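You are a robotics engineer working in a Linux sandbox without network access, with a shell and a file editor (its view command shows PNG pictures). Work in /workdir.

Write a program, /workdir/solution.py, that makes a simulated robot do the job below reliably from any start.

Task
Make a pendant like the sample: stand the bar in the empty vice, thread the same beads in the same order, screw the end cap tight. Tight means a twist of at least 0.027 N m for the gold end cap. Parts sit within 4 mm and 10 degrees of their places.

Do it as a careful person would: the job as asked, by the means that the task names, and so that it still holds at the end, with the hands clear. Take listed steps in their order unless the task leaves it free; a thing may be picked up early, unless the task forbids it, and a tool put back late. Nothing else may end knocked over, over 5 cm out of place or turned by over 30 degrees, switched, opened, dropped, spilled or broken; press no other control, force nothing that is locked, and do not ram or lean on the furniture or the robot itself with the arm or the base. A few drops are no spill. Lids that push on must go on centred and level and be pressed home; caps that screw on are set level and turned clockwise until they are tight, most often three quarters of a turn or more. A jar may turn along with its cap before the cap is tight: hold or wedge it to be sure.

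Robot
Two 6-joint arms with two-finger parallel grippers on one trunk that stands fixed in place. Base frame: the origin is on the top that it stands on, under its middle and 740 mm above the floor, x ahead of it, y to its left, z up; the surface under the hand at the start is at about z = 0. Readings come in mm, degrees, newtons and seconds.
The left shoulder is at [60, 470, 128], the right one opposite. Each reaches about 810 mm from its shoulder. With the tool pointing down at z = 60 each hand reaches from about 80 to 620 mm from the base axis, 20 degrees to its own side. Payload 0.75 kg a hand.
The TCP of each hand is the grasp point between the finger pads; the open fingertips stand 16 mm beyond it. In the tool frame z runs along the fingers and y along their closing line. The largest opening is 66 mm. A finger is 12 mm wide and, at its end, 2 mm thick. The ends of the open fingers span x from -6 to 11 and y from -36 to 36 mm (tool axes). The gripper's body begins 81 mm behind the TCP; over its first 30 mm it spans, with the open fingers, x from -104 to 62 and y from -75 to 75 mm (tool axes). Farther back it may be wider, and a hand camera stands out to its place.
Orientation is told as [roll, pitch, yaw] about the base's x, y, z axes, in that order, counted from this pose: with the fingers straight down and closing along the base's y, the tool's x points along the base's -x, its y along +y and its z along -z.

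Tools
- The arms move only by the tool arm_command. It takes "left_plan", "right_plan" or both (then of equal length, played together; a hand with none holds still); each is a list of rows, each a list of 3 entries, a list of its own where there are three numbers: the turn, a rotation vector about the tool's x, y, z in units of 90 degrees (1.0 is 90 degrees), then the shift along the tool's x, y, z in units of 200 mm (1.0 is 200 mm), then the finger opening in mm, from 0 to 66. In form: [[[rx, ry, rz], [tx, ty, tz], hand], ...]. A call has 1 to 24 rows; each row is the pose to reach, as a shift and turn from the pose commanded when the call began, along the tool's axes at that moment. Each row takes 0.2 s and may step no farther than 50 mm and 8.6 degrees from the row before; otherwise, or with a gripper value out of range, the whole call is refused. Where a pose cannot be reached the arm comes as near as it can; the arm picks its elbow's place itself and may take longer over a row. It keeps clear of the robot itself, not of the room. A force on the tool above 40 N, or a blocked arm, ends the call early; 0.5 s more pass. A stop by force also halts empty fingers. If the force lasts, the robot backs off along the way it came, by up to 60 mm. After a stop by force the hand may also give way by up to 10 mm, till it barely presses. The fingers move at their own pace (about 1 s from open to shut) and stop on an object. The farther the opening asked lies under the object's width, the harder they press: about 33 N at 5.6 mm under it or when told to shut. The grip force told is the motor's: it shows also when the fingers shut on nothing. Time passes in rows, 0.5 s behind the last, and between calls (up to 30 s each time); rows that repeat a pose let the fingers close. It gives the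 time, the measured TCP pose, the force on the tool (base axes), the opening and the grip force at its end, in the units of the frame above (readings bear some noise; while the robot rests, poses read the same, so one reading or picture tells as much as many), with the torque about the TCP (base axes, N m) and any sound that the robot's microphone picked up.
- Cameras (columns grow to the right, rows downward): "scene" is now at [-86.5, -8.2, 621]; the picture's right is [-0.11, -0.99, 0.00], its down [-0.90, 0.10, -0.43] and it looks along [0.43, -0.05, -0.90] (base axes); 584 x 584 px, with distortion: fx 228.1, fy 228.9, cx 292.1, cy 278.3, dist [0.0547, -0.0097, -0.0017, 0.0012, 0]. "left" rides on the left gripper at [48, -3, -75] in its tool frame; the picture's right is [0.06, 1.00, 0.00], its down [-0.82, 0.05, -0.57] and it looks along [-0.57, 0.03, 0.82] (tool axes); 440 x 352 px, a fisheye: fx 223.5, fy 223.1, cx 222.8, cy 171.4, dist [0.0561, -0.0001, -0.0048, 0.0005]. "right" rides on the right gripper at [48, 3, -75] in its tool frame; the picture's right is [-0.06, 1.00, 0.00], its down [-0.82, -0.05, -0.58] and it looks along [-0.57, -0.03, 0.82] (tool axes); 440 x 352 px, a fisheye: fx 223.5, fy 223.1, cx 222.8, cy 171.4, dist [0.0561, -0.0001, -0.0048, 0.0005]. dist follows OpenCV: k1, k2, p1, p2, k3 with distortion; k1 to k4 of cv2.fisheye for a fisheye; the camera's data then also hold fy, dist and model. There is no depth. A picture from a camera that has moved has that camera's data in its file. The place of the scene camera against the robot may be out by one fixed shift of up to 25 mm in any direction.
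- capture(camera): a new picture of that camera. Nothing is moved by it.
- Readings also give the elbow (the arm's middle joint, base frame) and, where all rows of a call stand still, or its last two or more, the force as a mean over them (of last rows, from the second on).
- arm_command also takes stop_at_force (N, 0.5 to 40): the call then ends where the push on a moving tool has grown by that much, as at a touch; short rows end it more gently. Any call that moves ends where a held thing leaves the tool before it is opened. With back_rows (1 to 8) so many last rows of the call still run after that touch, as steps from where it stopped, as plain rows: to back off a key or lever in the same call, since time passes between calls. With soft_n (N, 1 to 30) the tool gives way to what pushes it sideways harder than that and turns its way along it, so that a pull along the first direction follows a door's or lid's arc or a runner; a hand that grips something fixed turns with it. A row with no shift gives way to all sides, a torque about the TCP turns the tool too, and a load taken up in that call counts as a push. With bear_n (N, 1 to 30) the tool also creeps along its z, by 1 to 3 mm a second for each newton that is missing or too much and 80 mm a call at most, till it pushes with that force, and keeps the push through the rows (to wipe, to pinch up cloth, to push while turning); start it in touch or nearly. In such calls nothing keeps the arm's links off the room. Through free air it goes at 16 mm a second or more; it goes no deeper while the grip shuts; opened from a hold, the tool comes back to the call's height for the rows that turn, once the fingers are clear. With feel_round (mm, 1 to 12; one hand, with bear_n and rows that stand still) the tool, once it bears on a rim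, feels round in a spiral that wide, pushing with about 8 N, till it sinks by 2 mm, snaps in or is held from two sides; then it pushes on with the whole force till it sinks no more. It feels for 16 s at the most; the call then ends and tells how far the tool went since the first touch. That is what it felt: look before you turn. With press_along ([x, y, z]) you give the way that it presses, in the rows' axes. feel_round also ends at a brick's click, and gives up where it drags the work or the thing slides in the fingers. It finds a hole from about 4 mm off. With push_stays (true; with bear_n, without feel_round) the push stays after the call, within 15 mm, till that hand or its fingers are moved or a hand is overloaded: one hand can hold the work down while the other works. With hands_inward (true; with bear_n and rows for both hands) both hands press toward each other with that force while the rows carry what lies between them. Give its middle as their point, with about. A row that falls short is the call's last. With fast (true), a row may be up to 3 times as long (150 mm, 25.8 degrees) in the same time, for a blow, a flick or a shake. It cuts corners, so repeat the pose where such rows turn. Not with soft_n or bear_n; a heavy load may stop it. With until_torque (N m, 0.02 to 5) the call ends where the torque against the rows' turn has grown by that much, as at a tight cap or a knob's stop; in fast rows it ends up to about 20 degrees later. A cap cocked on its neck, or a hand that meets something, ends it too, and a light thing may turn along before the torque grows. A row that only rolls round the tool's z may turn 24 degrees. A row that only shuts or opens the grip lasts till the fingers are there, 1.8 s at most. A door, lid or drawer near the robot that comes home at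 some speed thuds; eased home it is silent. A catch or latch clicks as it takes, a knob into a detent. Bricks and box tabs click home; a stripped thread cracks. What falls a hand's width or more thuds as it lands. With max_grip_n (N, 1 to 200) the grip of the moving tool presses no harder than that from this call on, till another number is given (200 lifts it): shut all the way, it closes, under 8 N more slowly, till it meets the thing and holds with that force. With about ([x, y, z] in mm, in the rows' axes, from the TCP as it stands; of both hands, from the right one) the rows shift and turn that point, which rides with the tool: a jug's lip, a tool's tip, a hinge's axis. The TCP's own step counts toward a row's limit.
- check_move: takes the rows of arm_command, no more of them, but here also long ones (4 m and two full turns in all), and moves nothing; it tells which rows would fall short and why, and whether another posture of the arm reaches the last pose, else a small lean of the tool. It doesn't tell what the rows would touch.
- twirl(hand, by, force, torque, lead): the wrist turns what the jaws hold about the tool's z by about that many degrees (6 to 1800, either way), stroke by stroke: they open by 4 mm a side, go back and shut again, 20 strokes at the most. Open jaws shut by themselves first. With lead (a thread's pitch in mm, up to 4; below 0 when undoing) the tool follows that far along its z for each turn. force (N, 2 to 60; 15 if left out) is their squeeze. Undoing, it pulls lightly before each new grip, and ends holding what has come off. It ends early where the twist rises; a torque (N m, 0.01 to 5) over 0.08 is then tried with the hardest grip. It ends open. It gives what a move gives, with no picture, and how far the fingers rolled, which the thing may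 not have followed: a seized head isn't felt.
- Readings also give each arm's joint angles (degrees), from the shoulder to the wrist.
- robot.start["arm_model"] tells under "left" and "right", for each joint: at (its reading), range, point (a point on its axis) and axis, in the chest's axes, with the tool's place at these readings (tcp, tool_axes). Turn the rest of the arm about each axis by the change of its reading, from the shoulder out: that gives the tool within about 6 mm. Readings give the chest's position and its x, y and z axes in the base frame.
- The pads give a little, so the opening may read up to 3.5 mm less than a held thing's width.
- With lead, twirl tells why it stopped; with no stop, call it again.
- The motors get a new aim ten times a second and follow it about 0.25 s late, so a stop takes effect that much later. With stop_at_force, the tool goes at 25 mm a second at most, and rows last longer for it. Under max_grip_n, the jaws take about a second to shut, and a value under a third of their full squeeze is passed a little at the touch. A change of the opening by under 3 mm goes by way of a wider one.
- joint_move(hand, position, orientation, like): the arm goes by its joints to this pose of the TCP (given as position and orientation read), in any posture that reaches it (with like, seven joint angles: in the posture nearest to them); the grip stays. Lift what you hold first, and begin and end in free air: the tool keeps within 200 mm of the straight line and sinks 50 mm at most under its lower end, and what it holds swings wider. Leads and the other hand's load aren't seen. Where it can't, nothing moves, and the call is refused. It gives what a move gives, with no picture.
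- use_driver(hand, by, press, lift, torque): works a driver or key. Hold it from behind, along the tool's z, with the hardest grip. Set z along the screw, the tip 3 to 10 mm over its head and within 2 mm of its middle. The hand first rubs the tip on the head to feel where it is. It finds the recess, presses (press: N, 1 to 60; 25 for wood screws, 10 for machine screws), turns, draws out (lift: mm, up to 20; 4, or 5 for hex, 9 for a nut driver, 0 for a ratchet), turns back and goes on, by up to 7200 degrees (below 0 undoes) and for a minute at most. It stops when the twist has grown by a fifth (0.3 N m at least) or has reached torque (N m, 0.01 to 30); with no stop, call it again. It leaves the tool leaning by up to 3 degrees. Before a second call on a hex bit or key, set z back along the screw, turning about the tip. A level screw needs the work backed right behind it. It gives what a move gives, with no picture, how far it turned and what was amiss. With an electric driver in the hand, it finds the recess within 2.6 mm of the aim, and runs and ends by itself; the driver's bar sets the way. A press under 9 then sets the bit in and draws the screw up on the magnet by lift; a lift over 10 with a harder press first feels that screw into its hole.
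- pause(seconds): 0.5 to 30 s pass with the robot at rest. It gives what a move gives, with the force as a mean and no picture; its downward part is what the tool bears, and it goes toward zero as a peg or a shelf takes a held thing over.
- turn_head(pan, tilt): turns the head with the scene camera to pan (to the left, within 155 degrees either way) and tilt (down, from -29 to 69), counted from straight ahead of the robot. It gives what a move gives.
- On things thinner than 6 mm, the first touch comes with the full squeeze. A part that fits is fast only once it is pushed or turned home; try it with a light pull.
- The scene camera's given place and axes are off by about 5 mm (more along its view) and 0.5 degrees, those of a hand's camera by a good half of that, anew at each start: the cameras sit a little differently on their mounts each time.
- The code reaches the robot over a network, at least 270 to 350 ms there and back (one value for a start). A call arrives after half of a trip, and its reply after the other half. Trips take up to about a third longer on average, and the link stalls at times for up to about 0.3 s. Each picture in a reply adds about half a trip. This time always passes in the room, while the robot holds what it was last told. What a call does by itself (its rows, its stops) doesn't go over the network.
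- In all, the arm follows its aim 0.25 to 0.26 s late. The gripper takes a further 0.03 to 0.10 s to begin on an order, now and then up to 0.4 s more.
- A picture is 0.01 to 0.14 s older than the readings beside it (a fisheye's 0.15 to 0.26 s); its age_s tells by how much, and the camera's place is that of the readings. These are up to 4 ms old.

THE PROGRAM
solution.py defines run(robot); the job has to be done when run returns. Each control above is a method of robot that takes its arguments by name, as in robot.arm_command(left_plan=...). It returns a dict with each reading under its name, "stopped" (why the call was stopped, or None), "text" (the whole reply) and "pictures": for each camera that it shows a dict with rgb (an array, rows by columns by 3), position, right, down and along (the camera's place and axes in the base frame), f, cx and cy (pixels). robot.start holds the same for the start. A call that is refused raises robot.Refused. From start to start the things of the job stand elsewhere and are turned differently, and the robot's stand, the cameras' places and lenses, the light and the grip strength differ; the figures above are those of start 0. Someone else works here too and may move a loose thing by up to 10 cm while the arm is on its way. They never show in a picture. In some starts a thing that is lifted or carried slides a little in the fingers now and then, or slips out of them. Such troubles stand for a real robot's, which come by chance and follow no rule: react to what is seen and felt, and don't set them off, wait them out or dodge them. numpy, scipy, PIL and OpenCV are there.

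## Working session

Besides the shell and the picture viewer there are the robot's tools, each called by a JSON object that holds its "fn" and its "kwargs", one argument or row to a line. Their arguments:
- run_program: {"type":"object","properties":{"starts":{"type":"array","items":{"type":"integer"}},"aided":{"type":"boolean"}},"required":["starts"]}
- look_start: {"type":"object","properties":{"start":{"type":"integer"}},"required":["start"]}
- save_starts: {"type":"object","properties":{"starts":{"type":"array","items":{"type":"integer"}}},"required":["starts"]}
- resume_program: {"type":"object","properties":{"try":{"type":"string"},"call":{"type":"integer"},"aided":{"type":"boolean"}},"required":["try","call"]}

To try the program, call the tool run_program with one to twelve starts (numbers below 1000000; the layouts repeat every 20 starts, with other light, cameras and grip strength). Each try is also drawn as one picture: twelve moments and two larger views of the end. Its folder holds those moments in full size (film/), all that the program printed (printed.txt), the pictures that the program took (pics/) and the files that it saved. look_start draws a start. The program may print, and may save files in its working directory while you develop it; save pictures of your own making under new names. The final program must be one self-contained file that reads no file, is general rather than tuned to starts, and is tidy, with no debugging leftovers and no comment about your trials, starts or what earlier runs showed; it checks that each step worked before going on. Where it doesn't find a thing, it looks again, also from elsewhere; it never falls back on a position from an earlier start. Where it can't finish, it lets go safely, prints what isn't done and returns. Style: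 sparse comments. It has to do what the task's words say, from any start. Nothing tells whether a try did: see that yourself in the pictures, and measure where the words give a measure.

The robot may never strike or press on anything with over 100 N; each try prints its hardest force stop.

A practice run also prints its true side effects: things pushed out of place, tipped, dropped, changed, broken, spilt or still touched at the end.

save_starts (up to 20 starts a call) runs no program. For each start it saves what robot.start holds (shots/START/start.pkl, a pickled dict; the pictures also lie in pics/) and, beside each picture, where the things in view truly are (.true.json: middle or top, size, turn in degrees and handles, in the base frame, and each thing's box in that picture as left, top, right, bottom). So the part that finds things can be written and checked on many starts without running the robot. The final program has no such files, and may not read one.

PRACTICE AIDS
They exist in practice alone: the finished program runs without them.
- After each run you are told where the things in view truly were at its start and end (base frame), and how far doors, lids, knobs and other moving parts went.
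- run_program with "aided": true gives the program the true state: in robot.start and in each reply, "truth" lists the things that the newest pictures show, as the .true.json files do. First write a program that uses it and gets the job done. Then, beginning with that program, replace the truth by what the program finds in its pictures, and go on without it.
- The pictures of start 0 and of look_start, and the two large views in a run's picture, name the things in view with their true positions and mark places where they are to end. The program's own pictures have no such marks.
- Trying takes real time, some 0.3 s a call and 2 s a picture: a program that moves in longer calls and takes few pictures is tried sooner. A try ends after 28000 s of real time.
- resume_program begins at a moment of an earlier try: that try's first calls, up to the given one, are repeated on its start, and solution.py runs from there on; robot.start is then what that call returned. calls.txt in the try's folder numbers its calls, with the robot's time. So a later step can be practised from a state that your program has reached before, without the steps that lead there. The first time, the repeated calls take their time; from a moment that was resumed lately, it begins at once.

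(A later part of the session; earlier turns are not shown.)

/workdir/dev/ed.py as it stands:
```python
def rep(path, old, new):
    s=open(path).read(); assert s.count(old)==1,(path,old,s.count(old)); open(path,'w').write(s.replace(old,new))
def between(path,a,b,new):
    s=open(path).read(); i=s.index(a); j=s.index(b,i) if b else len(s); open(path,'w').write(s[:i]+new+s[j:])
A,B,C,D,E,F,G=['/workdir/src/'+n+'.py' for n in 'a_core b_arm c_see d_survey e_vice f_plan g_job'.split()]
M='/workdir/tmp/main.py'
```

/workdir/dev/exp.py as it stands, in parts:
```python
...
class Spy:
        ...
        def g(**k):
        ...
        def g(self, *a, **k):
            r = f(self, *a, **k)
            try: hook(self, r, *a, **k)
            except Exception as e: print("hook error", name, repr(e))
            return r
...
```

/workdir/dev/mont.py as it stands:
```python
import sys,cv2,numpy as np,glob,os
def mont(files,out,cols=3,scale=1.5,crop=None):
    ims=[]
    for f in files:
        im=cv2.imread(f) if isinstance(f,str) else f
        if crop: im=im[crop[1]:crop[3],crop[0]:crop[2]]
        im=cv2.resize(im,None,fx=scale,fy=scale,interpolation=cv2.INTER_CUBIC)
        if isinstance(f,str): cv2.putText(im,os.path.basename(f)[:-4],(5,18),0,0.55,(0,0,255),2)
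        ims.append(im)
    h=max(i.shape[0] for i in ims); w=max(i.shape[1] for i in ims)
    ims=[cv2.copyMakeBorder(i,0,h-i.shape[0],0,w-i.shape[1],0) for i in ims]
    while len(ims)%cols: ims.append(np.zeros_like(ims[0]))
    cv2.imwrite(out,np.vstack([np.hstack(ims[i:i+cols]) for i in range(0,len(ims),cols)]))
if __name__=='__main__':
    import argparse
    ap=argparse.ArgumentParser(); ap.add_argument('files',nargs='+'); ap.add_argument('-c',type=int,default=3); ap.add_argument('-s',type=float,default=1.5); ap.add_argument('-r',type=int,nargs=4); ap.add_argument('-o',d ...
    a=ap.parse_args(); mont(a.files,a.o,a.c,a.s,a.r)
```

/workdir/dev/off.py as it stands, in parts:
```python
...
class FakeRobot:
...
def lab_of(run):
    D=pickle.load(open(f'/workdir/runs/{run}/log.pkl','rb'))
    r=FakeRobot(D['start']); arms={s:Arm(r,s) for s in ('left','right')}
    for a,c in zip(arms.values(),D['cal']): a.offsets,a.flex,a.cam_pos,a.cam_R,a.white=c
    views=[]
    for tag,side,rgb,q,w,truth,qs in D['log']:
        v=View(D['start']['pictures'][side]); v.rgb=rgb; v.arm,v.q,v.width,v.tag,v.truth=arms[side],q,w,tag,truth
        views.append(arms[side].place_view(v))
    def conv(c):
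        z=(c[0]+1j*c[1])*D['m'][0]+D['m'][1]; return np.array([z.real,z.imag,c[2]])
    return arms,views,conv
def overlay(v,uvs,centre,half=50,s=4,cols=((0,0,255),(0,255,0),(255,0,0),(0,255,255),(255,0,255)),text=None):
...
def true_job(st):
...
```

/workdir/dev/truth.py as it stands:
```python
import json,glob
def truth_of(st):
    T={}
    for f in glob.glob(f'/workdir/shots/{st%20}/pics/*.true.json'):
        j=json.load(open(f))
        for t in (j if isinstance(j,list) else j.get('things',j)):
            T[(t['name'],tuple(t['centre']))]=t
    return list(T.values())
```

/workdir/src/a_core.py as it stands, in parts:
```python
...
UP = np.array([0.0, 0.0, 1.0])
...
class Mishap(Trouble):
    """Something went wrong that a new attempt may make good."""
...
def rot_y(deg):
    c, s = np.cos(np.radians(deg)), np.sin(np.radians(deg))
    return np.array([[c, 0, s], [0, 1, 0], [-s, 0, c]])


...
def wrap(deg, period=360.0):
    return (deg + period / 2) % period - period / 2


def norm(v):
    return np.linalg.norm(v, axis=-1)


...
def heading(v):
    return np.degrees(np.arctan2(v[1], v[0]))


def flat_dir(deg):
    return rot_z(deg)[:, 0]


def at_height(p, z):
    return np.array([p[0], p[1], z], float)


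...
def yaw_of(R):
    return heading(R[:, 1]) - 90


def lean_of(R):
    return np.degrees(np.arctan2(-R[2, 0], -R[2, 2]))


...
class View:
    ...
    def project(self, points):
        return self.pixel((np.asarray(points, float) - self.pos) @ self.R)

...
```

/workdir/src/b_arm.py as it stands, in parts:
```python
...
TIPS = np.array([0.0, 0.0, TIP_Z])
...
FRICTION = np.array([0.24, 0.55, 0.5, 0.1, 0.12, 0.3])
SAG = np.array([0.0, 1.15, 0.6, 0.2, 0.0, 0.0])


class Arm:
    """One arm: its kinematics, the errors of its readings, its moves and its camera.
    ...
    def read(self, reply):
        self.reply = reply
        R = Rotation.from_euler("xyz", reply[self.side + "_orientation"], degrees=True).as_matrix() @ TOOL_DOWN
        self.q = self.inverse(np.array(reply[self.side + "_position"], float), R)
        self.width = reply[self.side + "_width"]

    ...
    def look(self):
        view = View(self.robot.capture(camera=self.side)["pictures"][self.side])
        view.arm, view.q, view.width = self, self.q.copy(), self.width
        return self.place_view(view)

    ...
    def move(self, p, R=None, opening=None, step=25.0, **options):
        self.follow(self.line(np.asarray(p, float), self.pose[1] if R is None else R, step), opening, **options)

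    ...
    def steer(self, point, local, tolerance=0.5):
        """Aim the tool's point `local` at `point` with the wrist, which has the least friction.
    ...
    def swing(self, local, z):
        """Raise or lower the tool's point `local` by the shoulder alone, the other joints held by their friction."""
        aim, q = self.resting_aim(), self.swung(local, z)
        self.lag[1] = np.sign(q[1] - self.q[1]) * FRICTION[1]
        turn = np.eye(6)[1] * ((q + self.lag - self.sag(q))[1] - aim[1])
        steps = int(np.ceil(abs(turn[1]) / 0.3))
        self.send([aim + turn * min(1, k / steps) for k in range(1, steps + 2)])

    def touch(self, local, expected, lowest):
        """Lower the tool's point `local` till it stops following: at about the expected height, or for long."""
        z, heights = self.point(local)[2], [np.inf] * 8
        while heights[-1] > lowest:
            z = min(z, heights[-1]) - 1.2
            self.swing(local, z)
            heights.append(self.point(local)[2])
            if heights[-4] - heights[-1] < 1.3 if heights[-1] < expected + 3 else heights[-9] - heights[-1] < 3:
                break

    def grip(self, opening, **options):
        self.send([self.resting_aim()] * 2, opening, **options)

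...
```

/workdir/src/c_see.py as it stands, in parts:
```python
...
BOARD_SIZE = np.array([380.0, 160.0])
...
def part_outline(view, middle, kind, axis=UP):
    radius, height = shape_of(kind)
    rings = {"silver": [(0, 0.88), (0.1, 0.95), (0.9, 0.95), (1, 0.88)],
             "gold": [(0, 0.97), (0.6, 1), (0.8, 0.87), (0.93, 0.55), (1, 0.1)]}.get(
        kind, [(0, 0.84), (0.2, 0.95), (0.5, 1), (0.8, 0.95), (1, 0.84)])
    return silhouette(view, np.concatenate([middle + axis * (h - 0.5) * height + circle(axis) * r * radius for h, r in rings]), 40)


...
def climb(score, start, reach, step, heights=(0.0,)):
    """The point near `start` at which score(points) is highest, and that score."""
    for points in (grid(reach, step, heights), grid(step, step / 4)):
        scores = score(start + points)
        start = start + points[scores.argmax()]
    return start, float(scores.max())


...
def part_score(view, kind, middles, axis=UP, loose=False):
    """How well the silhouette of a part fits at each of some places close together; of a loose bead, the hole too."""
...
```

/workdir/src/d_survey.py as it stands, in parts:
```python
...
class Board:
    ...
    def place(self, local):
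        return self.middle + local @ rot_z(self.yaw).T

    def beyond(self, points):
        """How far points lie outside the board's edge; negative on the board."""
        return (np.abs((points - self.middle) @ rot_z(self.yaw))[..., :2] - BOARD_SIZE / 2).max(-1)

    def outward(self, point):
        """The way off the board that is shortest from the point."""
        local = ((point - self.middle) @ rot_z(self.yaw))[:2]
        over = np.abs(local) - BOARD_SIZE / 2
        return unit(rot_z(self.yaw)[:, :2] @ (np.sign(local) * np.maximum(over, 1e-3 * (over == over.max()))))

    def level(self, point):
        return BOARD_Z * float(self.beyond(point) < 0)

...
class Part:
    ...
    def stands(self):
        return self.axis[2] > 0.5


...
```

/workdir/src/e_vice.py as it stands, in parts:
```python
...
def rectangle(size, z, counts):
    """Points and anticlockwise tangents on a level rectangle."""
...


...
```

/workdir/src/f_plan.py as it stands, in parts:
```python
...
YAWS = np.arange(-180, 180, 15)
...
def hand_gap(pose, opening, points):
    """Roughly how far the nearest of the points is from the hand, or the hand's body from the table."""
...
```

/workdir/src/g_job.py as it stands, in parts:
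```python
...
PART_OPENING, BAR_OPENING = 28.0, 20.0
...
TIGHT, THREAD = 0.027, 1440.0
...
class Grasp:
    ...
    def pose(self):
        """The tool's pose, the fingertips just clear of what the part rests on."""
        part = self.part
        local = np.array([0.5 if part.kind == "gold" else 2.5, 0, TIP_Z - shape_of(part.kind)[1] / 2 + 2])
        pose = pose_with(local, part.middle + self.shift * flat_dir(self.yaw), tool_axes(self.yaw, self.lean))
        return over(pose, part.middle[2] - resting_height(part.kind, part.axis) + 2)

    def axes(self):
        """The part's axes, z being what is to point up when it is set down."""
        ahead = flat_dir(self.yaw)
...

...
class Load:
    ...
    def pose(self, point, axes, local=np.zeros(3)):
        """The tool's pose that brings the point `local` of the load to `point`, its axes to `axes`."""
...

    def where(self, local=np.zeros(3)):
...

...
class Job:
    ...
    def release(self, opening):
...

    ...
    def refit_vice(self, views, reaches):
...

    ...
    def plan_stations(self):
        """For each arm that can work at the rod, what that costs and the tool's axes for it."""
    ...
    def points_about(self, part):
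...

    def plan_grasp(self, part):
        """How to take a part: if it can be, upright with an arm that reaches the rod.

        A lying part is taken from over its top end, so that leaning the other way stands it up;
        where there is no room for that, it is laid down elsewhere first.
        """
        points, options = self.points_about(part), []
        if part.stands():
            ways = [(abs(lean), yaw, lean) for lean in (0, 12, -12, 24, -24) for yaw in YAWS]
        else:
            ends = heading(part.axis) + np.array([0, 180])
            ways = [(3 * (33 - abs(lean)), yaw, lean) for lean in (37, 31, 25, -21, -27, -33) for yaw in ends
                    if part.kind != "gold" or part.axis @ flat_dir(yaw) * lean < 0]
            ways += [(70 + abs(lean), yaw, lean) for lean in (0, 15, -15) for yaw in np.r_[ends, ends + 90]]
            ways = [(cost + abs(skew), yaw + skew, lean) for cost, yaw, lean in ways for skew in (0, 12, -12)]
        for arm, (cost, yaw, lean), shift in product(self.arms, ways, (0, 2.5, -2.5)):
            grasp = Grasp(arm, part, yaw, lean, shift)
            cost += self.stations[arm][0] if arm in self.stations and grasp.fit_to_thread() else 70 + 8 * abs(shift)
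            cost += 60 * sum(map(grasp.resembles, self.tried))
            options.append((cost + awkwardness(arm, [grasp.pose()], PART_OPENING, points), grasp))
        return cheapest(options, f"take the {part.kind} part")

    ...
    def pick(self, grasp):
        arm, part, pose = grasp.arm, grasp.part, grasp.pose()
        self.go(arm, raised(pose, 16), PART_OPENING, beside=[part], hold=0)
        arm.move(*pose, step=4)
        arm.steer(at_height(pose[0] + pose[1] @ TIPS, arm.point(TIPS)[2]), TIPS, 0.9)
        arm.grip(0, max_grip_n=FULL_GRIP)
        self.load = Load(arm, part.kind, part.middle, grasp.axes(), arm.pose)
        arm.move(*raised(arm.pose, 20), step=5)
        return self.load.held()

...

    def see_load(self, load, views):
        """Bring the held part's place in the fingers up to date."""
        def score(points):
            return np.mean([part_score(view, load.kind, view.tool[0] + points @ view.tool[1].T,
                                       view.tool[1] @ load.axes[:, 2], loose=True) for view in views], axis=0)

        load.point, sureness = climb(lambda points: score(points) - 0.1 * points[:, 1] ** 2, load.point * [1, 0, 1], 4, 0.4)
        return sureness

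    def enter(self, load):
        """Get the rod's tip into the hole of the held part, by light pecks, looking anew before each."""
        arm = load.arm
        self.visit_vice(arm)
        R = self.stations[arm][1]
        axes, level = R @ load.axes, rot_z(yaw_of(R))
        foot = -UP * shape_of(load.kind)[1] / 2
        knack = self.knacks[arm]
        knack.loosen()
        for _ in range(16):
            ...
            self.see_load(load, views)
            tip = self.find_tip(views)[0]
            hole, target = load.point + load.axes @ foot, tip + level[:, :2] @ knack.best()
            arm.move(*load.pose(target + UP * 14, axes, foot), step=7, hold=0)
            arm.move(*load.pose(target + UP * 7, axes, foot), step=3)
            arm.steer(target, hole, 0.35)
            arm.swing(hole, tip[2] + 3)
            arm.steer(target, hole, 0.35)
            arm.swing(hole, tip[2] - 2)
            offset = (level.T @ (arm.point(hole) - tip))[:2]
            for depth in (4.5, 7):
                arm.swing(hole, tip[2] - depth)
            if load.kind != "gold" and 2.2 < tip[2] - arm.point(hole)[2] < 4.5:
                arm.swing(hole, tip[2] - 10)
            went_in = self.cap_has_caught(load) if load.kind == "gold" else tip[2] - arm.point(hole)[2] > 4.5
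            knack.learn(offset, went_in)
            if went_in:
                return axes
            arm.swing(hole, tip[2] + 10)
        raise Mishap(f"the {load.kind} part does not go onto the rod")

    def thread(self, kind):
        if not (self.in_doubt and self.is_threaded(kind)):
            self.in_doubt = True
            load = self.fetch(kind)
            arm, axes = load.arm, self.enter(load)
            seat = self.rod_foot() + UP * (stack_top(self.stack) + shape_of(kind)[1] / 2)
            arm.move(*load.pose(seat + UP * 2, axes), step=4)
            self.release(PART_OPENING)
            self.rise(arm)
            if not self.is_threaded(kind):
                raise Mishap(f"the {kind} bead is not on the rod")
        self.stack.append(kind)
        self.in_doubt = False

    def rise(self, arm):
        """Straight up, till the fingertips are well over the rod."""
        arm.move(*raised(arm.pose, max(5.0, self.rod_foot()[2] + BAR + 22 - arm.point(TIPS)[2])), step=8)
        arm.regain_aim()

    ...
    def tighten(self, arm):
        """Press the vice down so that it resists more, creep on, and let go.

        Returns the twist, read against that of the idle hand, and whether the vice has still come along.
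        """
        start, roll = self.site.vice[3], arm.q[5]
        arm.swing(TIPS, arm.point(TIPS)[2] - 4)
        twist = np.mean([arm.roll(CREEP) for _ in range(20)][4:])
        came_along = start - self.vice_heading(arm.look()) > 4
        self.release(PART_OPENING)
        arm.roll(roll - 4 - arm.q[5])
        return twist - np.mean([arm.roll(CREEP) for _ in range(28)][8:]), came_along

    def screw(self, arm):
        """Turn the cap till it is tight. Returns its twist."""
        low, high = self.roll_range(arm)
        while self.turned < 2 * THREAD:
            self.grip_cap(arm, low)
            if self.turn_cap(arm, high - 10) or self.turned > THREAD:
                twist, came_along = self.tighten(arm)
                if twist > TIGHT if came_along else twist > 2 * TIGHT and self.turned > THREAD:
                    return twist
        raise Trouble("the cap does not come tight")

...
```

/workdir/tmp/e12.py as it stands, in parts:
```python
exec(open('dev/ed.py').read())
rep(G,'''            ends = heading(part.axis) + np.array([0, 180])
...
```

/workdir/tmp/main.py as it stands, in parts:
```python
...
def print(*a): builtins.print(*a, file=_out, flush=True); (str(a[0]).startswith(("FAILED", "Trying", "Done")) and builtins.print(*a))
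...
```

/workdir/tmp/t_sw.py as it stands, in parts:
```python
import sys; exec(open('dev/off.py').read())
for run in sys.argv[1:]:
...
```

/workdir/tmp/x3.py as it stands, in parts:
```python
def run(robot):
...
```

```bash
cd /workdir; python - <<'E'
s=open('dev/off.py').read()
s=s.replace("""    r=FakeRobot(D['start']); arms={s:Arm(r,s) for s in ('left','right')}
    for a,c in zip(arms.values(),D['cal'])""","""    if 'left' not in D['start']['pictures'] or 'right' not in D['start']['pictures']:
        D['start']=pickle.load(open(sorted(glob.glob('/workdir/runs/*_'+run.split('_')[1]+'/log.pkl'))[0],'rb'))['start']
    r=FakeRobot(D['start']); arms={s:Arm(r,s) for s in ('left','right')}
    for a,c in zip(arms.values(),D['cal'])""")
open('dev/off.py','w').write(s)
E
python tmp/t_sw.py 036_start76 035_start76 035_start62 035_start71 035_start74
```

```text
036_start76 3 teal    [1.01 1.04 1.26 1.75 1.51 1.09 1.08] best 0 gain 0.00 true [0]
036_start76 7 teal    [0.62 0.6  0.89 1.07 1.46 1.89 1.68] best 20 gain 0.82 true [21]
036_start76 11 teal    [0.63 0.63 0.89 1.06 1.46 1.92 1.72] best 20 gain 0.86 true [21]
036_start76 15 teal    [0.6  0.58 0.88 1.05 1.44 1.85 1.63] best 20 gain 0.80 true [21]
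036_start76 19 teal    [0.62 0.63 0.93 1.1  1.51 1.94 1.71] best 20 gain 0.83 true [21]
035_start76 41 silver  [0.74 0.97 1.58 1.69 1.26 0.99 0.95] best 0 gain 0.00 true [0]
035_start76 51 teal    [1.07 1.1  1.34 1.79 1.5  1.1  1.07] best 0 gain 0.00 true [0]
035_start76 73 teal    [0.98 1.   1.32 1.67 1.47 1.05 0.99] best 0 gain 0.00 true [179]
035_start76 83 purple  [1.14 1.16 1.49 1.76 1.4  1.18 1.17] best 0 gain 0.00 true [0]
035_start76 93 orange  [1.11 1.15 1.48 1.83 1.62 1.18 1.08] best 0 gain 0.00 true [0]
035_start76 111 orange  [1.09 1.12 1.49 1.83 1.52 1.23 1.24] best 0 gain 0.00 true [1]
035_start76 121 blue    [1.16 1.18 1.5  1.79 1.56 1.26 1.21] best 0 gain 0.00 true [1]
035_start76 139 blue    [1.24 1.31 1.69 2.02 1.62 1.35 1.37] best 0 gain 0.00 true [179]
035_start76 161 blue    [1.38 1.37 1.64 1.85 1.35 1.03 0.97] best 0 gain 0.00 true [180]
035_start76 183 blue    [1.18 1.2  1.63 1.97 1.7  1.27 1.2 ] best 0 gain 0.00 true [180]
035_start76 217 blue    [1.27 1.3  1.65 1.93 1.6  1.25 1.2 ] best 0 gain 0.00 true [0]
035_start62 34 silver  [0.78 0.71 0.96 1.34 1.27 1.05 0.94] best 0 gain 0.00 true [1]
035_start62 44 teal    [0.67 1.03 1.7  2.1  1.66 1.31 1.22] best 0 gain 0.00 true [0]
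035_start62 54 purple  [1.12 1.26 1.74 2.08 1.63 1.5  1.45] best 0 gain 0.00 true [1]
035_start62 64 orange  [0.9  1.1  1.71 2.14 1.83 1.35 1.25] best 0 gain 0.00 true [1]
035_start62 67 orange  [0.92 1.11 1.75 2.17 1.86 1.4  1.3 ] best 0 gain 0.00 true [1]
035_start62 81 blue    [1.2  1.48 1.91 2.11 1.66 1.58 1.64] best 0 gain 0.00 true [1]
035_start62 84 blue    [1.18 1.44 1.92 2.11 1.6  1.54 1.6 ] best 0 gain 0.00 true [1]
035_start62 94 silver  [0.78 0.69 1.   1.42 1.37 1.14 1.  ] best 0 gain 0.00 true [1]
035_start62 104 gold    [0.34 0.41 0.75 0.85 0.81 0.77 0.71] best 0 gain 0.00 true [1]
035_start62 109 gold    [0.29 0.38 0.75 0.84 0.8  0.75 0.7 ] best 0 gain 0.00 true [1]
035_start71 37 silver  [0.83 0.97 1.45 1.62 1.4  1.37 1.22] best 0 gain 0.00 true [0]
035_start71 47 teal    [0.89 1.22 1.59 2.07 1.69 1.38 1.26] best 0 gain 0.00 true [0]
035_start71 57 purple  [1.14 1.39 1.75 2.24 1.95 1.6  1.48] best 0 gain 0.00 true [1]
035_start71 67 orange  [0.85 1.2  1.61 2.09 1.81 1.44 1.33] best 0 gain 0.00 true [0]
035_start71 77 blue    [1.18 1.48 1.89 2.31 1.93 1.67 1.49] best 0 gain 0.00 true [1]
035_start71 91 silver  [0.8  0.97 1.48 1.65 1.35 1.06 0.96] best 0 gain 0.00 true [0]
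035_start71 101 gold    [0.35 0.27 0.16 0.46 0.53 0.51 0.46] best 10 gain 0.08 true [1]
035_start74 36 silver  [0.89 1.03 1.34 1.69 1.49 1.14 1.08] best 0 gain 0.00 true [1]
035_start74 46 teal    [0.83 1.02 1.36 1.73 1.6  1.31 1.17] best 0 gain 0.00 true [0]
035_start74 56 purple  [1.27 1.33 1.73 2.14 1.92 1.59 1.45] best 0 gain 0.00 true [1]
035_start74 66 orange  [1.02 1.08 1.52 2.06 1.91 1.56 1.45] best 0 gain 0.00 true [0]
035_start74 69 orange  [0.96 1.   1.43 2.   1.91 1.53 1.42] best 0 gain 0.00 true [1]
035_start74 79 blue    [1.2  1.25 1.68 2.11 1.74 1.43 1.35] best 0 gain 0.00 true [0]
035_start74 89 silver  [1.01 1.04 1.6  1.73 1.34 1.32 1.25] best 0 gain 0.00 true [0]
035_start74 92 silver  [0.92 1.   1.53 1.77 1.36 1.27 1.2 ] best 0 gain 0.00 true [0]
035_start74 146 gold    [0.25 0.22 0.34 0.6  0.58 0.51 0.49] best 0 gain 0.00 true [0]
035_start74 151 gold    [0.31 0.26 0.33 0.58 0.57 0.51 0.48] best 0 gain 0.00 true [0]
```

```bash
cd /workdir; cat runs/035_start74/out.txt | cut -c1-250 | sed -n 20,80p
```

```text
  slide 1.0 [ 304 -175   53] y118 t1
stations {'right': (0, 45)}
  rod 30 [ 0.4 -0.4 73. ] 1.09 [ 304 -176   54] y118 t0
examine 32 r (-150, 0, 0) silver True [118.9 -25.8  16. ] up 1.29 [118 -27  16] y136 t0
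  grip thread/fetch/pick 9.2 32.7
  peck 36 [ 0.5 -0.4] IN  6.4 rod [ 0.4 -0.3 73. ] 1.0 load [ 3.1  0.2 13.5] 1.7
  threaded True 0.84 [-0.5 -0.9  0. ] [ 303 -176   34] y-23 t0 [ 279 -307    4] y-163 t0
examine 42 r (75, 0, 0) teal True [  59.2 -121.5    5.5] up 3.17 [  60 -122    6] y-79 t0
  grip thread/fetch/pick 12.5 33.2
  peck 46 [1.1 0.3] IN  7.3 rod [-0.  -0.5 73.5] 0.9 load [ 2.9  0.2 12. ] 1.7
  threaded True 1.47 [ 0.4 -0.9  0. ] [ 304 -176   44] y-111 t0
examine 52 r (60, 0, 0) purple True [ 232.3 -207.1   17.5] up 3.4 [ 233 -207   18] y101 t0
  grip thread/fetch/pick 13.2 33.2
  peck 56 [1.2 0.1] IN  6.9 rod [ 0.1 -0.6 73.5] 0.8 load [ 2.9  0.1 12. ] 2.1
  threaded True 2.01 [0.5 0.  0. ] [ 304 -176   55] y86 t0
examine 62 r (45, 0, 0) orange True [ 407.7 -144.     5.5] up 3.18 [ 408 -144    6] y-172 t0
  grip thread/fetch/pick 13.2 33.4
  peck 66 [ 1.6 -0.3] out 0.8 rod [ 0.2 -0.5 73. ] 0.6 load [ 2.3  0.1 12.8] 2.1
  peck 69 [-0.8  0. ] IN  7.0 rod [-0.1 -0.5 73.5] 0.6 load [ 2.3  0.2 12.8] 2.0
  threaded True 1.97 [ 0.1 -0.1  0. ] [ 303 -176   66] y-170 t0
examine 75 r (60, 0, 0) blue True [300.6 -96.5   5.5] up 3.98 [300 -97   6] y-97 t0
  grip thread/fetch/pick 12.5 33.2
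  peck 79 [-0.2  0. ] IN  7.6 rod [-0.1 -0.2 73.5] 0.7 load [ 3.2  0.2 12.4] 2.1
  threaded True 2.1 [0.6 0.9 0. ] [ 304 -175   77] y-112 t0
examine 85 r (30, 0, 0) silver True [ 278.1 -307.     4. ] up 2.39 [ 303 -176   34] y-23 t0 [ 279 -307    4] y-163 t0
  grip thread/fetch/pick 9.7 33.0
  peck 89 [1.1 0.2] out 0.6 rod [ 0.7 -0.  73.5] 0.6 load [ 1.6  0.3 12.7] 1.7
  peck 92 [-0.5 -0.8] IN  7.8 rod [-0.8 -0.3 74. ] 0.6 load [ 1.6  0.3 12.7] 1.8
  threaded True 1.91 [0.  0.2 0. ] [ 303 -176   34] y-22 t0 [ 304 -175   86] y-170 t0
examine 98 r (135, 24, -2.5) gold True [ 267.8 -234.7    6. ] -30 2.31 [ 268 -234    6] y-114 t88
examine 100 r (150, 37, -2.5) gold True [ 268.  -234.9    6. ] -30 1.84 [ 268 -234    6] y-114 t88
  grip close/fetch/pick 0.0 25.8
sought gold [('green', 122, [132.0, -206.0, 18.0]), ('pink', 99, [180.0, -250.0, 18.0]), ('gold', 71, [264.0, -232.0, 6.0])]
examine 106 r (135, 24, -2.5) gold True [ 267.  -234.5    6. ] -30 2.07 [ 267 -233    6] y-113 t88
examine 108 r (-30, -33, 2.5) gold True [ 266.7 -232.7    6. ] -20 2.29 [ 267 -233    6] y-113 t88
  grip close/fetch/pick 0.0 23.7
sought gold [('green', 122, [132.0, -206.0, 18.0]), ('pink', 99, [180.0, -250.0, 18.0]), ('gold', 68, [264.0, -231.0, 6.0])]
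examine 114 r (135, 24, -2.5) gold True [ 266.6 -235.     6. ] -30 2.23 [ 267 -234    6] y-119 t88
examine 116 r (150, 37, -2.5) gold True [ 267.8 -235.5    6. ] -30 1.9 [ 267 -234    6] y-119 t88
  grip close/fetch/pick 0.0 26.3
sought gold [('green', 122, [132.0, -206.0, 18.0]), ('pink', 99, [180.0, -250.0, 18.0]), ('gold', 63, [264.0, -231.0, 6.0])]
examine 122 r (135, 24, -2.5) gold True [ 266.8 -233.4    6. ] -30 2.39 [ 267 -232    6] y-118 t88
examine 124 r (150, 37, -2.5) gold True [ 267.6 -234.     6. ] -30 2.12 [ 267 -232    6] y-118 t88
  grip close/fetch/pick 10.2 32.7
  !! 561 arm_command stopped in row 24 (right hand): the held thing left the tool; the commanded pose is now the measured one ['heard: thud'] close/fetch/set_down
Trying again: stopped in row 24 (right hand): the held thing left the tool; the commanded pose is now the measured one
  threaded False 0.59 [-1.1 -0.2 -1. ] [ 267 -127    6] y-171 t88
sought gold [('green', 122, [132.0, -206.0, 18.0]), ('pink', 99, [180.0, -250.0, 18.0]), ('gold', 53, [268.0, -126.0, 6.0])]
examine 134 r (-180, -12, -2.5) gold True [ 268.  -127.1    6. ] -90 1.6 [ 267 -127    6] y-171 t88
examine 136 r (180, -15, -2.5) gold True [ 269.  -126.9    6. ] -80 1.47 [ 267 -127    6] y-171 t88
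  grip close/fetch/pick 12.0 32.1
  down gold [ 437. -115.    6.] -15
examine 138 r (45, 0, 0) gold True [ 441.8 -119.4    6. ] 130 1.65 [ 442 -120    6] y47 t87
examine 140 l (310, 37, 0) gold True [ 442.8 -120.7    6. ] 130 1.53 [ 442 -120    6] y47 t87
  grip close/fetch/pick 10.6 33.2
  down gold [301.  38.   6.] -31
examine 142 r (60, 0, 0) gold True [300.6  38.9   6.5] up 2.0 [300  38   6] y20 t0
  grip close/fetch/pick 10.5 33.0
  followed -0.09999999999999998 [-2.93  4.07 -0.32]
  caught False [ 301 -173  104] y5 t1
  peck 148 [-1.1  0.3] out -2.9 rod [-1.1 -0.6 71.5] 0.8 load [ 0.9  0.2 10.8] 0.6
```

```bash
cd /workdir; cat > tmp/t_cap.py <<'E'
import sys; exec(open('dev/off.py').read())
arms,views,conv=lab_of('035_start74'); D=pickle.load(open('runs/035_start74/log.pkl','rb'))
b=Board(*D['board']); ims=[]
for i in (96,97,98,99,106,107,122,123):
    v=views[i]; n=[n for n in D['notes'] if n['what']=='examine' and n['pic']>i][0]
    uv,_=part_outline(v,n['middle'],'gold',n['axis'])
    t=[t for t in v.truth if t['name'].startswith('gold')][0]
    print(i,n['middle'],conv(t['centre']),'beyond',b.beyond(n['middle']),'outward',heading(b.outward(n['middle'])),'lean',round(lean_of(v.tool[1])),'yaw',round(yaw_of(v.tool[1])))
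    rim=b.place(rectangle(BOARD_SIZE,0.0,(120,50))[0]*[1,1,0])
    ims.append(overlay(v,[uv,v.project(rim)],uv.mean(0),half=90,s=2,text=str(i)))
cv2.imwrite('tmp/m.png',np.vstack([np.hstack(ims[:4]),np.hstack(ims[4:])]))
E
python tmp/t_cap.py
```

```text
96 [ 267.83 -234.75    6.  ] [ 267.57 -233.94    6.  ] beyond 7.966065304635947 outward 0.044214474963314425 lean 24 yaw -225
97 [ 267.83 -234.75    6.  ] [ 267.57 -233.94    6.  ] beyond 7.966065304635947 outward 0.044214474963314425 lean 24 yaw -225
98 [ 267.95 -234.87    6.  ] [ 267.57 -233.94    6.  ] beyond 8.090968806405968 outward 0.04421447496331443 lean 37 yaw -210
99 [ 267.95 -234.87    6.  ] [ 267.57 -233.94    6.  ] beyond 8.090968806405968 outward 0.04421447496331443 lean 37 yaw -210
106 [ 266.74 -232.71    6.  ] [ 266.57 -232.95    6.  ] beyond 6.877828083573064 outward 0.04421447496331443 lean -33 yaw -30
107 [ 266.74 -232.71    6.  ] [ 266.57 -232.95    6.  ] beyond 6.877828083573064 outward 0.04421447496331443 lean -33 yaw -30
122 [ 267.64 -234.05    6.  ] [ 266.57 -231.95    6.  ] beyond 7.775701765863445 outward 0.044214474963314425 lean 37 yaw -210
123 [ 267.64 -234.05    6.  ] [ 266.57 -231.95    6.  ] beyond 7.775701765863445 outward 0.044214474963314425 lean 37 yaw -210
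```

View /workdir/tmp/m.png

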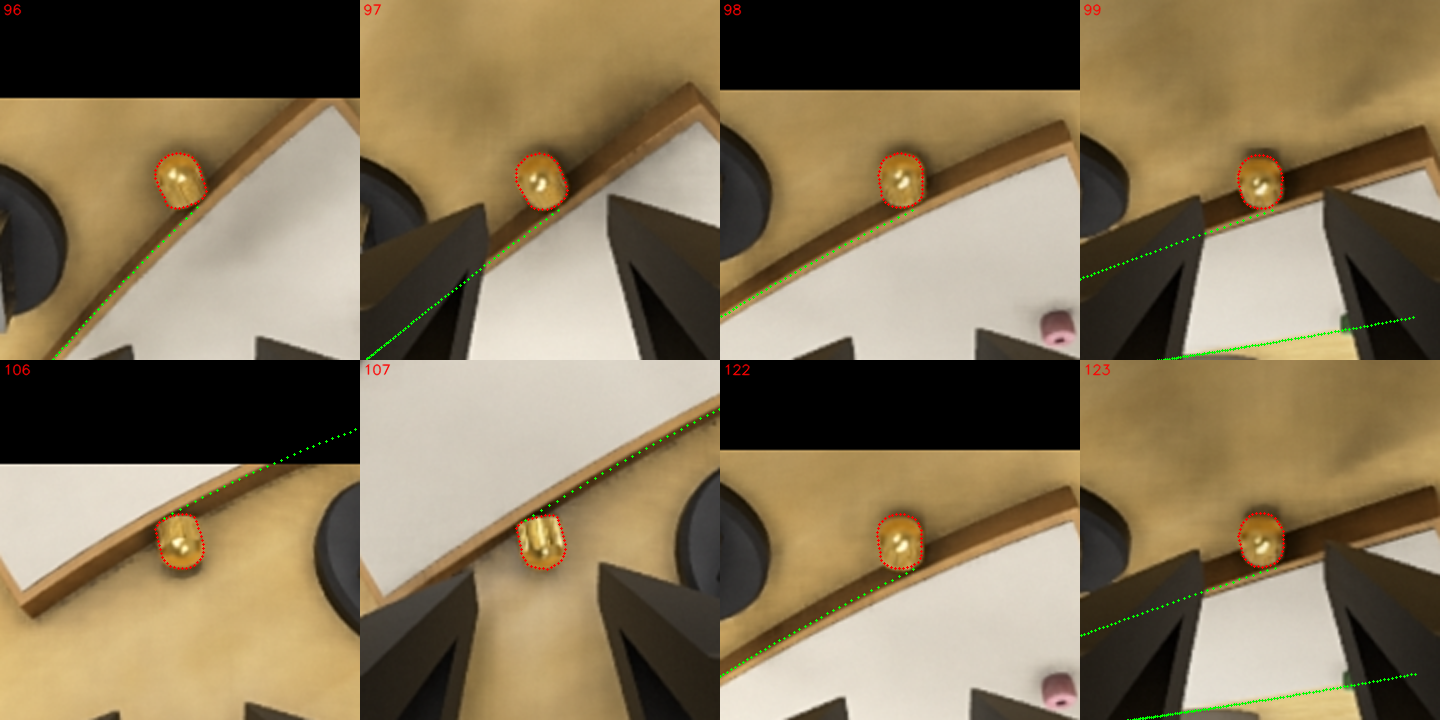

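```bash
cd /workdir; cp -r src tmp/src_bak5; grep -h "^examine" runs/03[0-5]*/out.txt | python -c "
import sys,re
L=[]
for l in sys.stdin:
    m=re.match(r'examine \d+ \w \(.*?\) (\w+) (\w+) \[.*?\] (\S+) (\S+)',l)
    if m: L.append((float(m[4]),m[1],m[2],m[3]))
L.sort(); print(len(L)); print(L[:25]); print([x for x in L if x[2]=='False'])
"
python - <<'E'
exec(open('dev/ed.py').read())
between(B,'    def touch(self','    def grip(self','''    def give(self, local):
        """How far a swing must be aimed past what the tool's point `local` rests on for each newton of push."""
        return norm((self.point(local) - self.shoulder)[:2]) ** 2 / SHOULDER_STIFFNESS

    def ease_down(self, local, z):
        """Lower the tool's point `local` past z, or till a light push takes it no farther."""
        stride, heights = np.clip(9 * self.give(local), 1.3, 7), [np.inf, np.inf, self.point(local)[2]]
        while heights[-1] > z and heights[-3] - heights[-1] > 0.4 * stride:
            self.swing(local, max(heights[-1] - stride, z - 4))
            heights.append(self.point(local)[2])

    def touch(self, local, expected, lowest):
        """Lower the tool's point `local` till it stops following: at about the expected height, or for long."""
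        z, heights = self.point(local)[2], [np.inf] * 8
        while heights[-1] > lowest:
            z = min(z, heights[-1]) - 1.2
            self.swing(local, z)
            heights.append(self.point(local)[2])
            stalled = heights[-4] - heights[-1] < 1.3 if heights[-1] < expected + 3 else heights[-9] - heights[-1] < 3
            if stalled or heights[-1] - z > max(1.8, 12 * self.give(local)):
                break

''')
rep(B,'''SAG = np.array([0.0, 1.15, 0.6, 0.2, 0.0, 0.0])
''','''SAG = np.array([0.0, 1.15, 0.6, 0.2, 0.0, 0.0])
SHOULDER_STIFFNESS = 143000.0
''')
between(G,'    def see_load(self','    def enter(self','''    def see_load(self, load, views):
        """Bring the held part's place in the fingers up to date, and see that it has not swivelled."""
        def fit(swivel):
            axis = rot_y(swivel) @ load.axes[:, 2]

            def score(points):
                return np.mean([part_score(view, load.kind, view.tool[0] + points @ view.tool[1].T, view.tool[1] @ axis,
                                           loose=True) for view in views], axis=0) - 0.1 * points[:, 1] ** 2

            point, sureness = climb(score, load.point * [1, 0, 1], 4, 0.4)
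            return sureness - 0.25 * bool(swivel), swivel, point

        _, swivel, load.point = max(map(fit, (0, 15, -15, 30, -30)))
        if swivel:
            load.axes = rot_y(swivel) @ load.axes
            raise Mishap(f"the {load.kind} part sits askew in the fingers")

''')
rep(G,'''            arm.swing(hole, tip[2] - 2)
            offset = (level.T @ (arm.point(hole) - tip))[:2]
            for depth in (4.5, 7):
                arm.swing(hole, tip[2] - depth)
            if load.kind != "gold" and 2.2 < tip[2] - arm.point(hole)[2] < 4.5:
                arm.swing(hole, tip[2] - 10)
''','''            arm.ease_down(hole, tip[2] + 1.5)
            offset = (level.T @ (arm.point(hole) - tip))[:2]
            arm.ease_down(hole, tip[2] - 4.5)
''')
rep(G,'''            arm.move(*load.pose(seat + UP * 2, axes), step=4)
            self.release(PART_OPENING)
''','''            arm.move(*load.pose(seat + UP * 2, axes), step=4)
            if self.off_rod(load) > 4:
                raise Mishap(f"the {kind} bead is beside the rod")
            self.release(PART_OPENING)
''')
rep(G,'''    def rise(self, arm):''','''    def off_rod(self, load):
        """How far the held part is seen to be from the vice's axis."""
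        views = [load.arm.look()]
        self.see_load(load, views)
        self.refit_vice(views, (3, 1.5, 1.2))
        return norm((load.where() - self.site.vice[:3])[:2])

    def rise(self, arm):''')
rep(G,'arm.swing(TIPS, arm.point(TIPS)[2] - 4)','arm.swing(TIPS, arm.point(TIPS)[2] - min(4, 8 * arm.give(TIPS)))')
rep(G,'high - 10) or self.turned > THREAD:','high - 10) or self.turned > THREAD + 60:')
rep(G,'''        local = np.array([0.5 if part.kind == "gold" else 2.5, 0,''','''        local = np.array([0.5 if part.kind == "gold" and part.stands() else 2.5, 0,''')
between(G,'''            ends = heading(part.axis) + np.array([0, 180])''','''        for arm, (cost, yaw, lean), shift''','''            yaws = heading(part.axis) + YAWS
            ways = [(3 * (33 - abs(lean)) + abs(wrap(turn, 180)), yaw, lean) for lean in (37, 31, 25, -21, -27, -33)
                    for turn, yaw in zip(YAWS, yaws) if abs(wrap(turn, 180)) <= 30
                    and (part.kind != "gold" or part.axis @ flat_dir(yaw) * lean < 0)]
            ways += [(70 + abs(lean) + abs(wrap(turn, 90)), yaw, lean) for lean in (0, 15, -15) for turn, yaw in zip(YAWS, yaws)]
''')
rep(G,'product(self.arms, ways, (0, 2.5, -2.5))','product(self.arms, ways, (0, 2.5, -2.5, 5, -5))')
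rep(G,'''        arm.move(*pose, step=4)
        arm.steer(at_height(pose[0] + pose[1] @ TIPS, arm.point(TIPS)[2]), TIPS, 0.9)
''','''        arm.move(*pose, step=4)
        if arm.pose[0][2] - pose[0][2] > 5:
            return False
        arm.steer(at_height(pose[0] + pose[1] @ TIPS, arm.point(TIPS)[2]), TIPS, 0.9)
''')
E
cat > tmp/t_plan.py <<'E'
import time; exec(open('dev/off.py').read())
j=true_job(14); s=j.site; s.bar_in_vice=True; j.plan_stations()
D=pickle.load(open('runs/035_start74/log.pkl','rb')); s.board=Board(*D['board'])
for mid,hd in (((267.9,-234.8,6),-30),((266.7,-232.7,6),-20),((266.7,-232.7,6),150),((266.7,-232.7,6),90),((267.5,-232.7,6),45)):
    p=[p for p in s.parts if p.kind=='gold'][0]; p.middle=np.array(mid,float); p.axis=flat_dir(hd); j.tried=[]
    for k in range(3):
        t=time.time(); g=j.plan_grasp(p); j.tried.append(g)
        print(hd,g.arm.side,round(wrap(g.yaw)),g.lean,g.shift,'gap %.1f'%hand_gap(g.pose(),PART_OPENING,j.points_about(p)),'t %.1f'%(time.time()-t))
E
python tmp/t_plan.py
```

```text
172
[(0.03, 'purple', 'False', 'up'), (0.41, 'silver', 'False', '120'), (0.42, 'silver', 'False', 'up'), (0.44, 'silver', 'False', 'up'), (0.45, 'silver', 'False', 'up'), (0.45, 'silver', 'False', 'up'), (0.46, 'silver', 'False', 'up'), (0.46, 'silver', 'False', 'up'), (0.47, 'silver', 'False', 'up'), (0.48, 'silver', 'False', 'up'), (0.5, 'silver', 'False', 'up'), (0.51, 'silver', 'False', 'up'), (0.51, 'silver', 'False', 'up'), (0.53, 'silver', 'False', 'up'), (0.54, 'silver', 'False', 'up'), (0.55, 'silver', 'False', 'up'), (0.55, 'silver', 'False', 'up'), (0.55, 'silver', 'False', 'up'), (0.59, 'silver', 'False', 'up'), (0.62, 'silver', 'False', 'up'), (0.64, 'silver', 'True', 'up'), (0.65, 'silver', 'False', 'up'), (0.71, 'gold', 'False',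 '-60'), (0.82, 'gold', 'True', '-110'), (0.82, 'gold', 'True', '-70')]
[(0.03, 'purple', 'False', 'up'), (0.41, 'silver', 'False', '120'), (0.42, 'silver', 'False', 'up'), (0.44, 'silver', 'False', 'up'), (0.45, 'silver', 'False', 'up'), (0.45, 'silver', 'False', 'up'), (0.46, 'silver', 'False', 'up'), (0.46, 'silver', 'False', 'up'), (0.47, 'silver', 'False', 'up'), (0.48, 'silver', 'False', 'up'), (0.5, 'silver', 'False', 'up'), (0.51, 'silver', 'False', 'up'), (0.51, 'silver', 'False', 'up'), (0.53, 'silver', 'False', 'up'), (0.54, 'silver', 'False', 'up'), (0.55, 'silver', 'False', 'up'), (0.55, 'silver', 'False', 'up'), (0.55, 'silver', 'False', 'up'), (0.59, 'silver', 'False', 'up'), (0.62, 'silver', 'False', 'up'), (0.65, 'silver', 'False', 'up'), (0.71, 'gold', 'False', '-60'), (1.07, 'gold', 'False', '-60'), (1.5, 'silver', 'False', 'up'), (1.84, 'silver', 'False', 'up')]
-30 right 150 37 -2.5 gap 5.5 t 1.2
-30 right -30 -33 5 gap 6.5 t 1.2
-30 right 120 37 -5 gap 5.6 t 1.2
-20 right 160 37 -5 gap 6.5 t 1.2
-20 right -20 -33 5 gap 5.1 t 1.2
-20 right 130 37 -5 gap 4.2 t 1.2
150 right -45 -15 5 gap 2.7 t 1.1
150 right 120 15 -5 gap 2.2 t 1.2
150 right 165 -15 -5 gap 1.1 t 1.2
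90 right 0 15 5 gap 1.8 t 1.2
90 right -180 -15 -5 gap 1.4 t 1.2
90 right 120 15 -5 gap 2.2 t 1.2
45 right -45 -15 5 gap 3.3 t 1.1
45 right 120 15 -5 gap 2.6 t 1.1
45 right 0 15 5 gap 2.5 t 1.1
```

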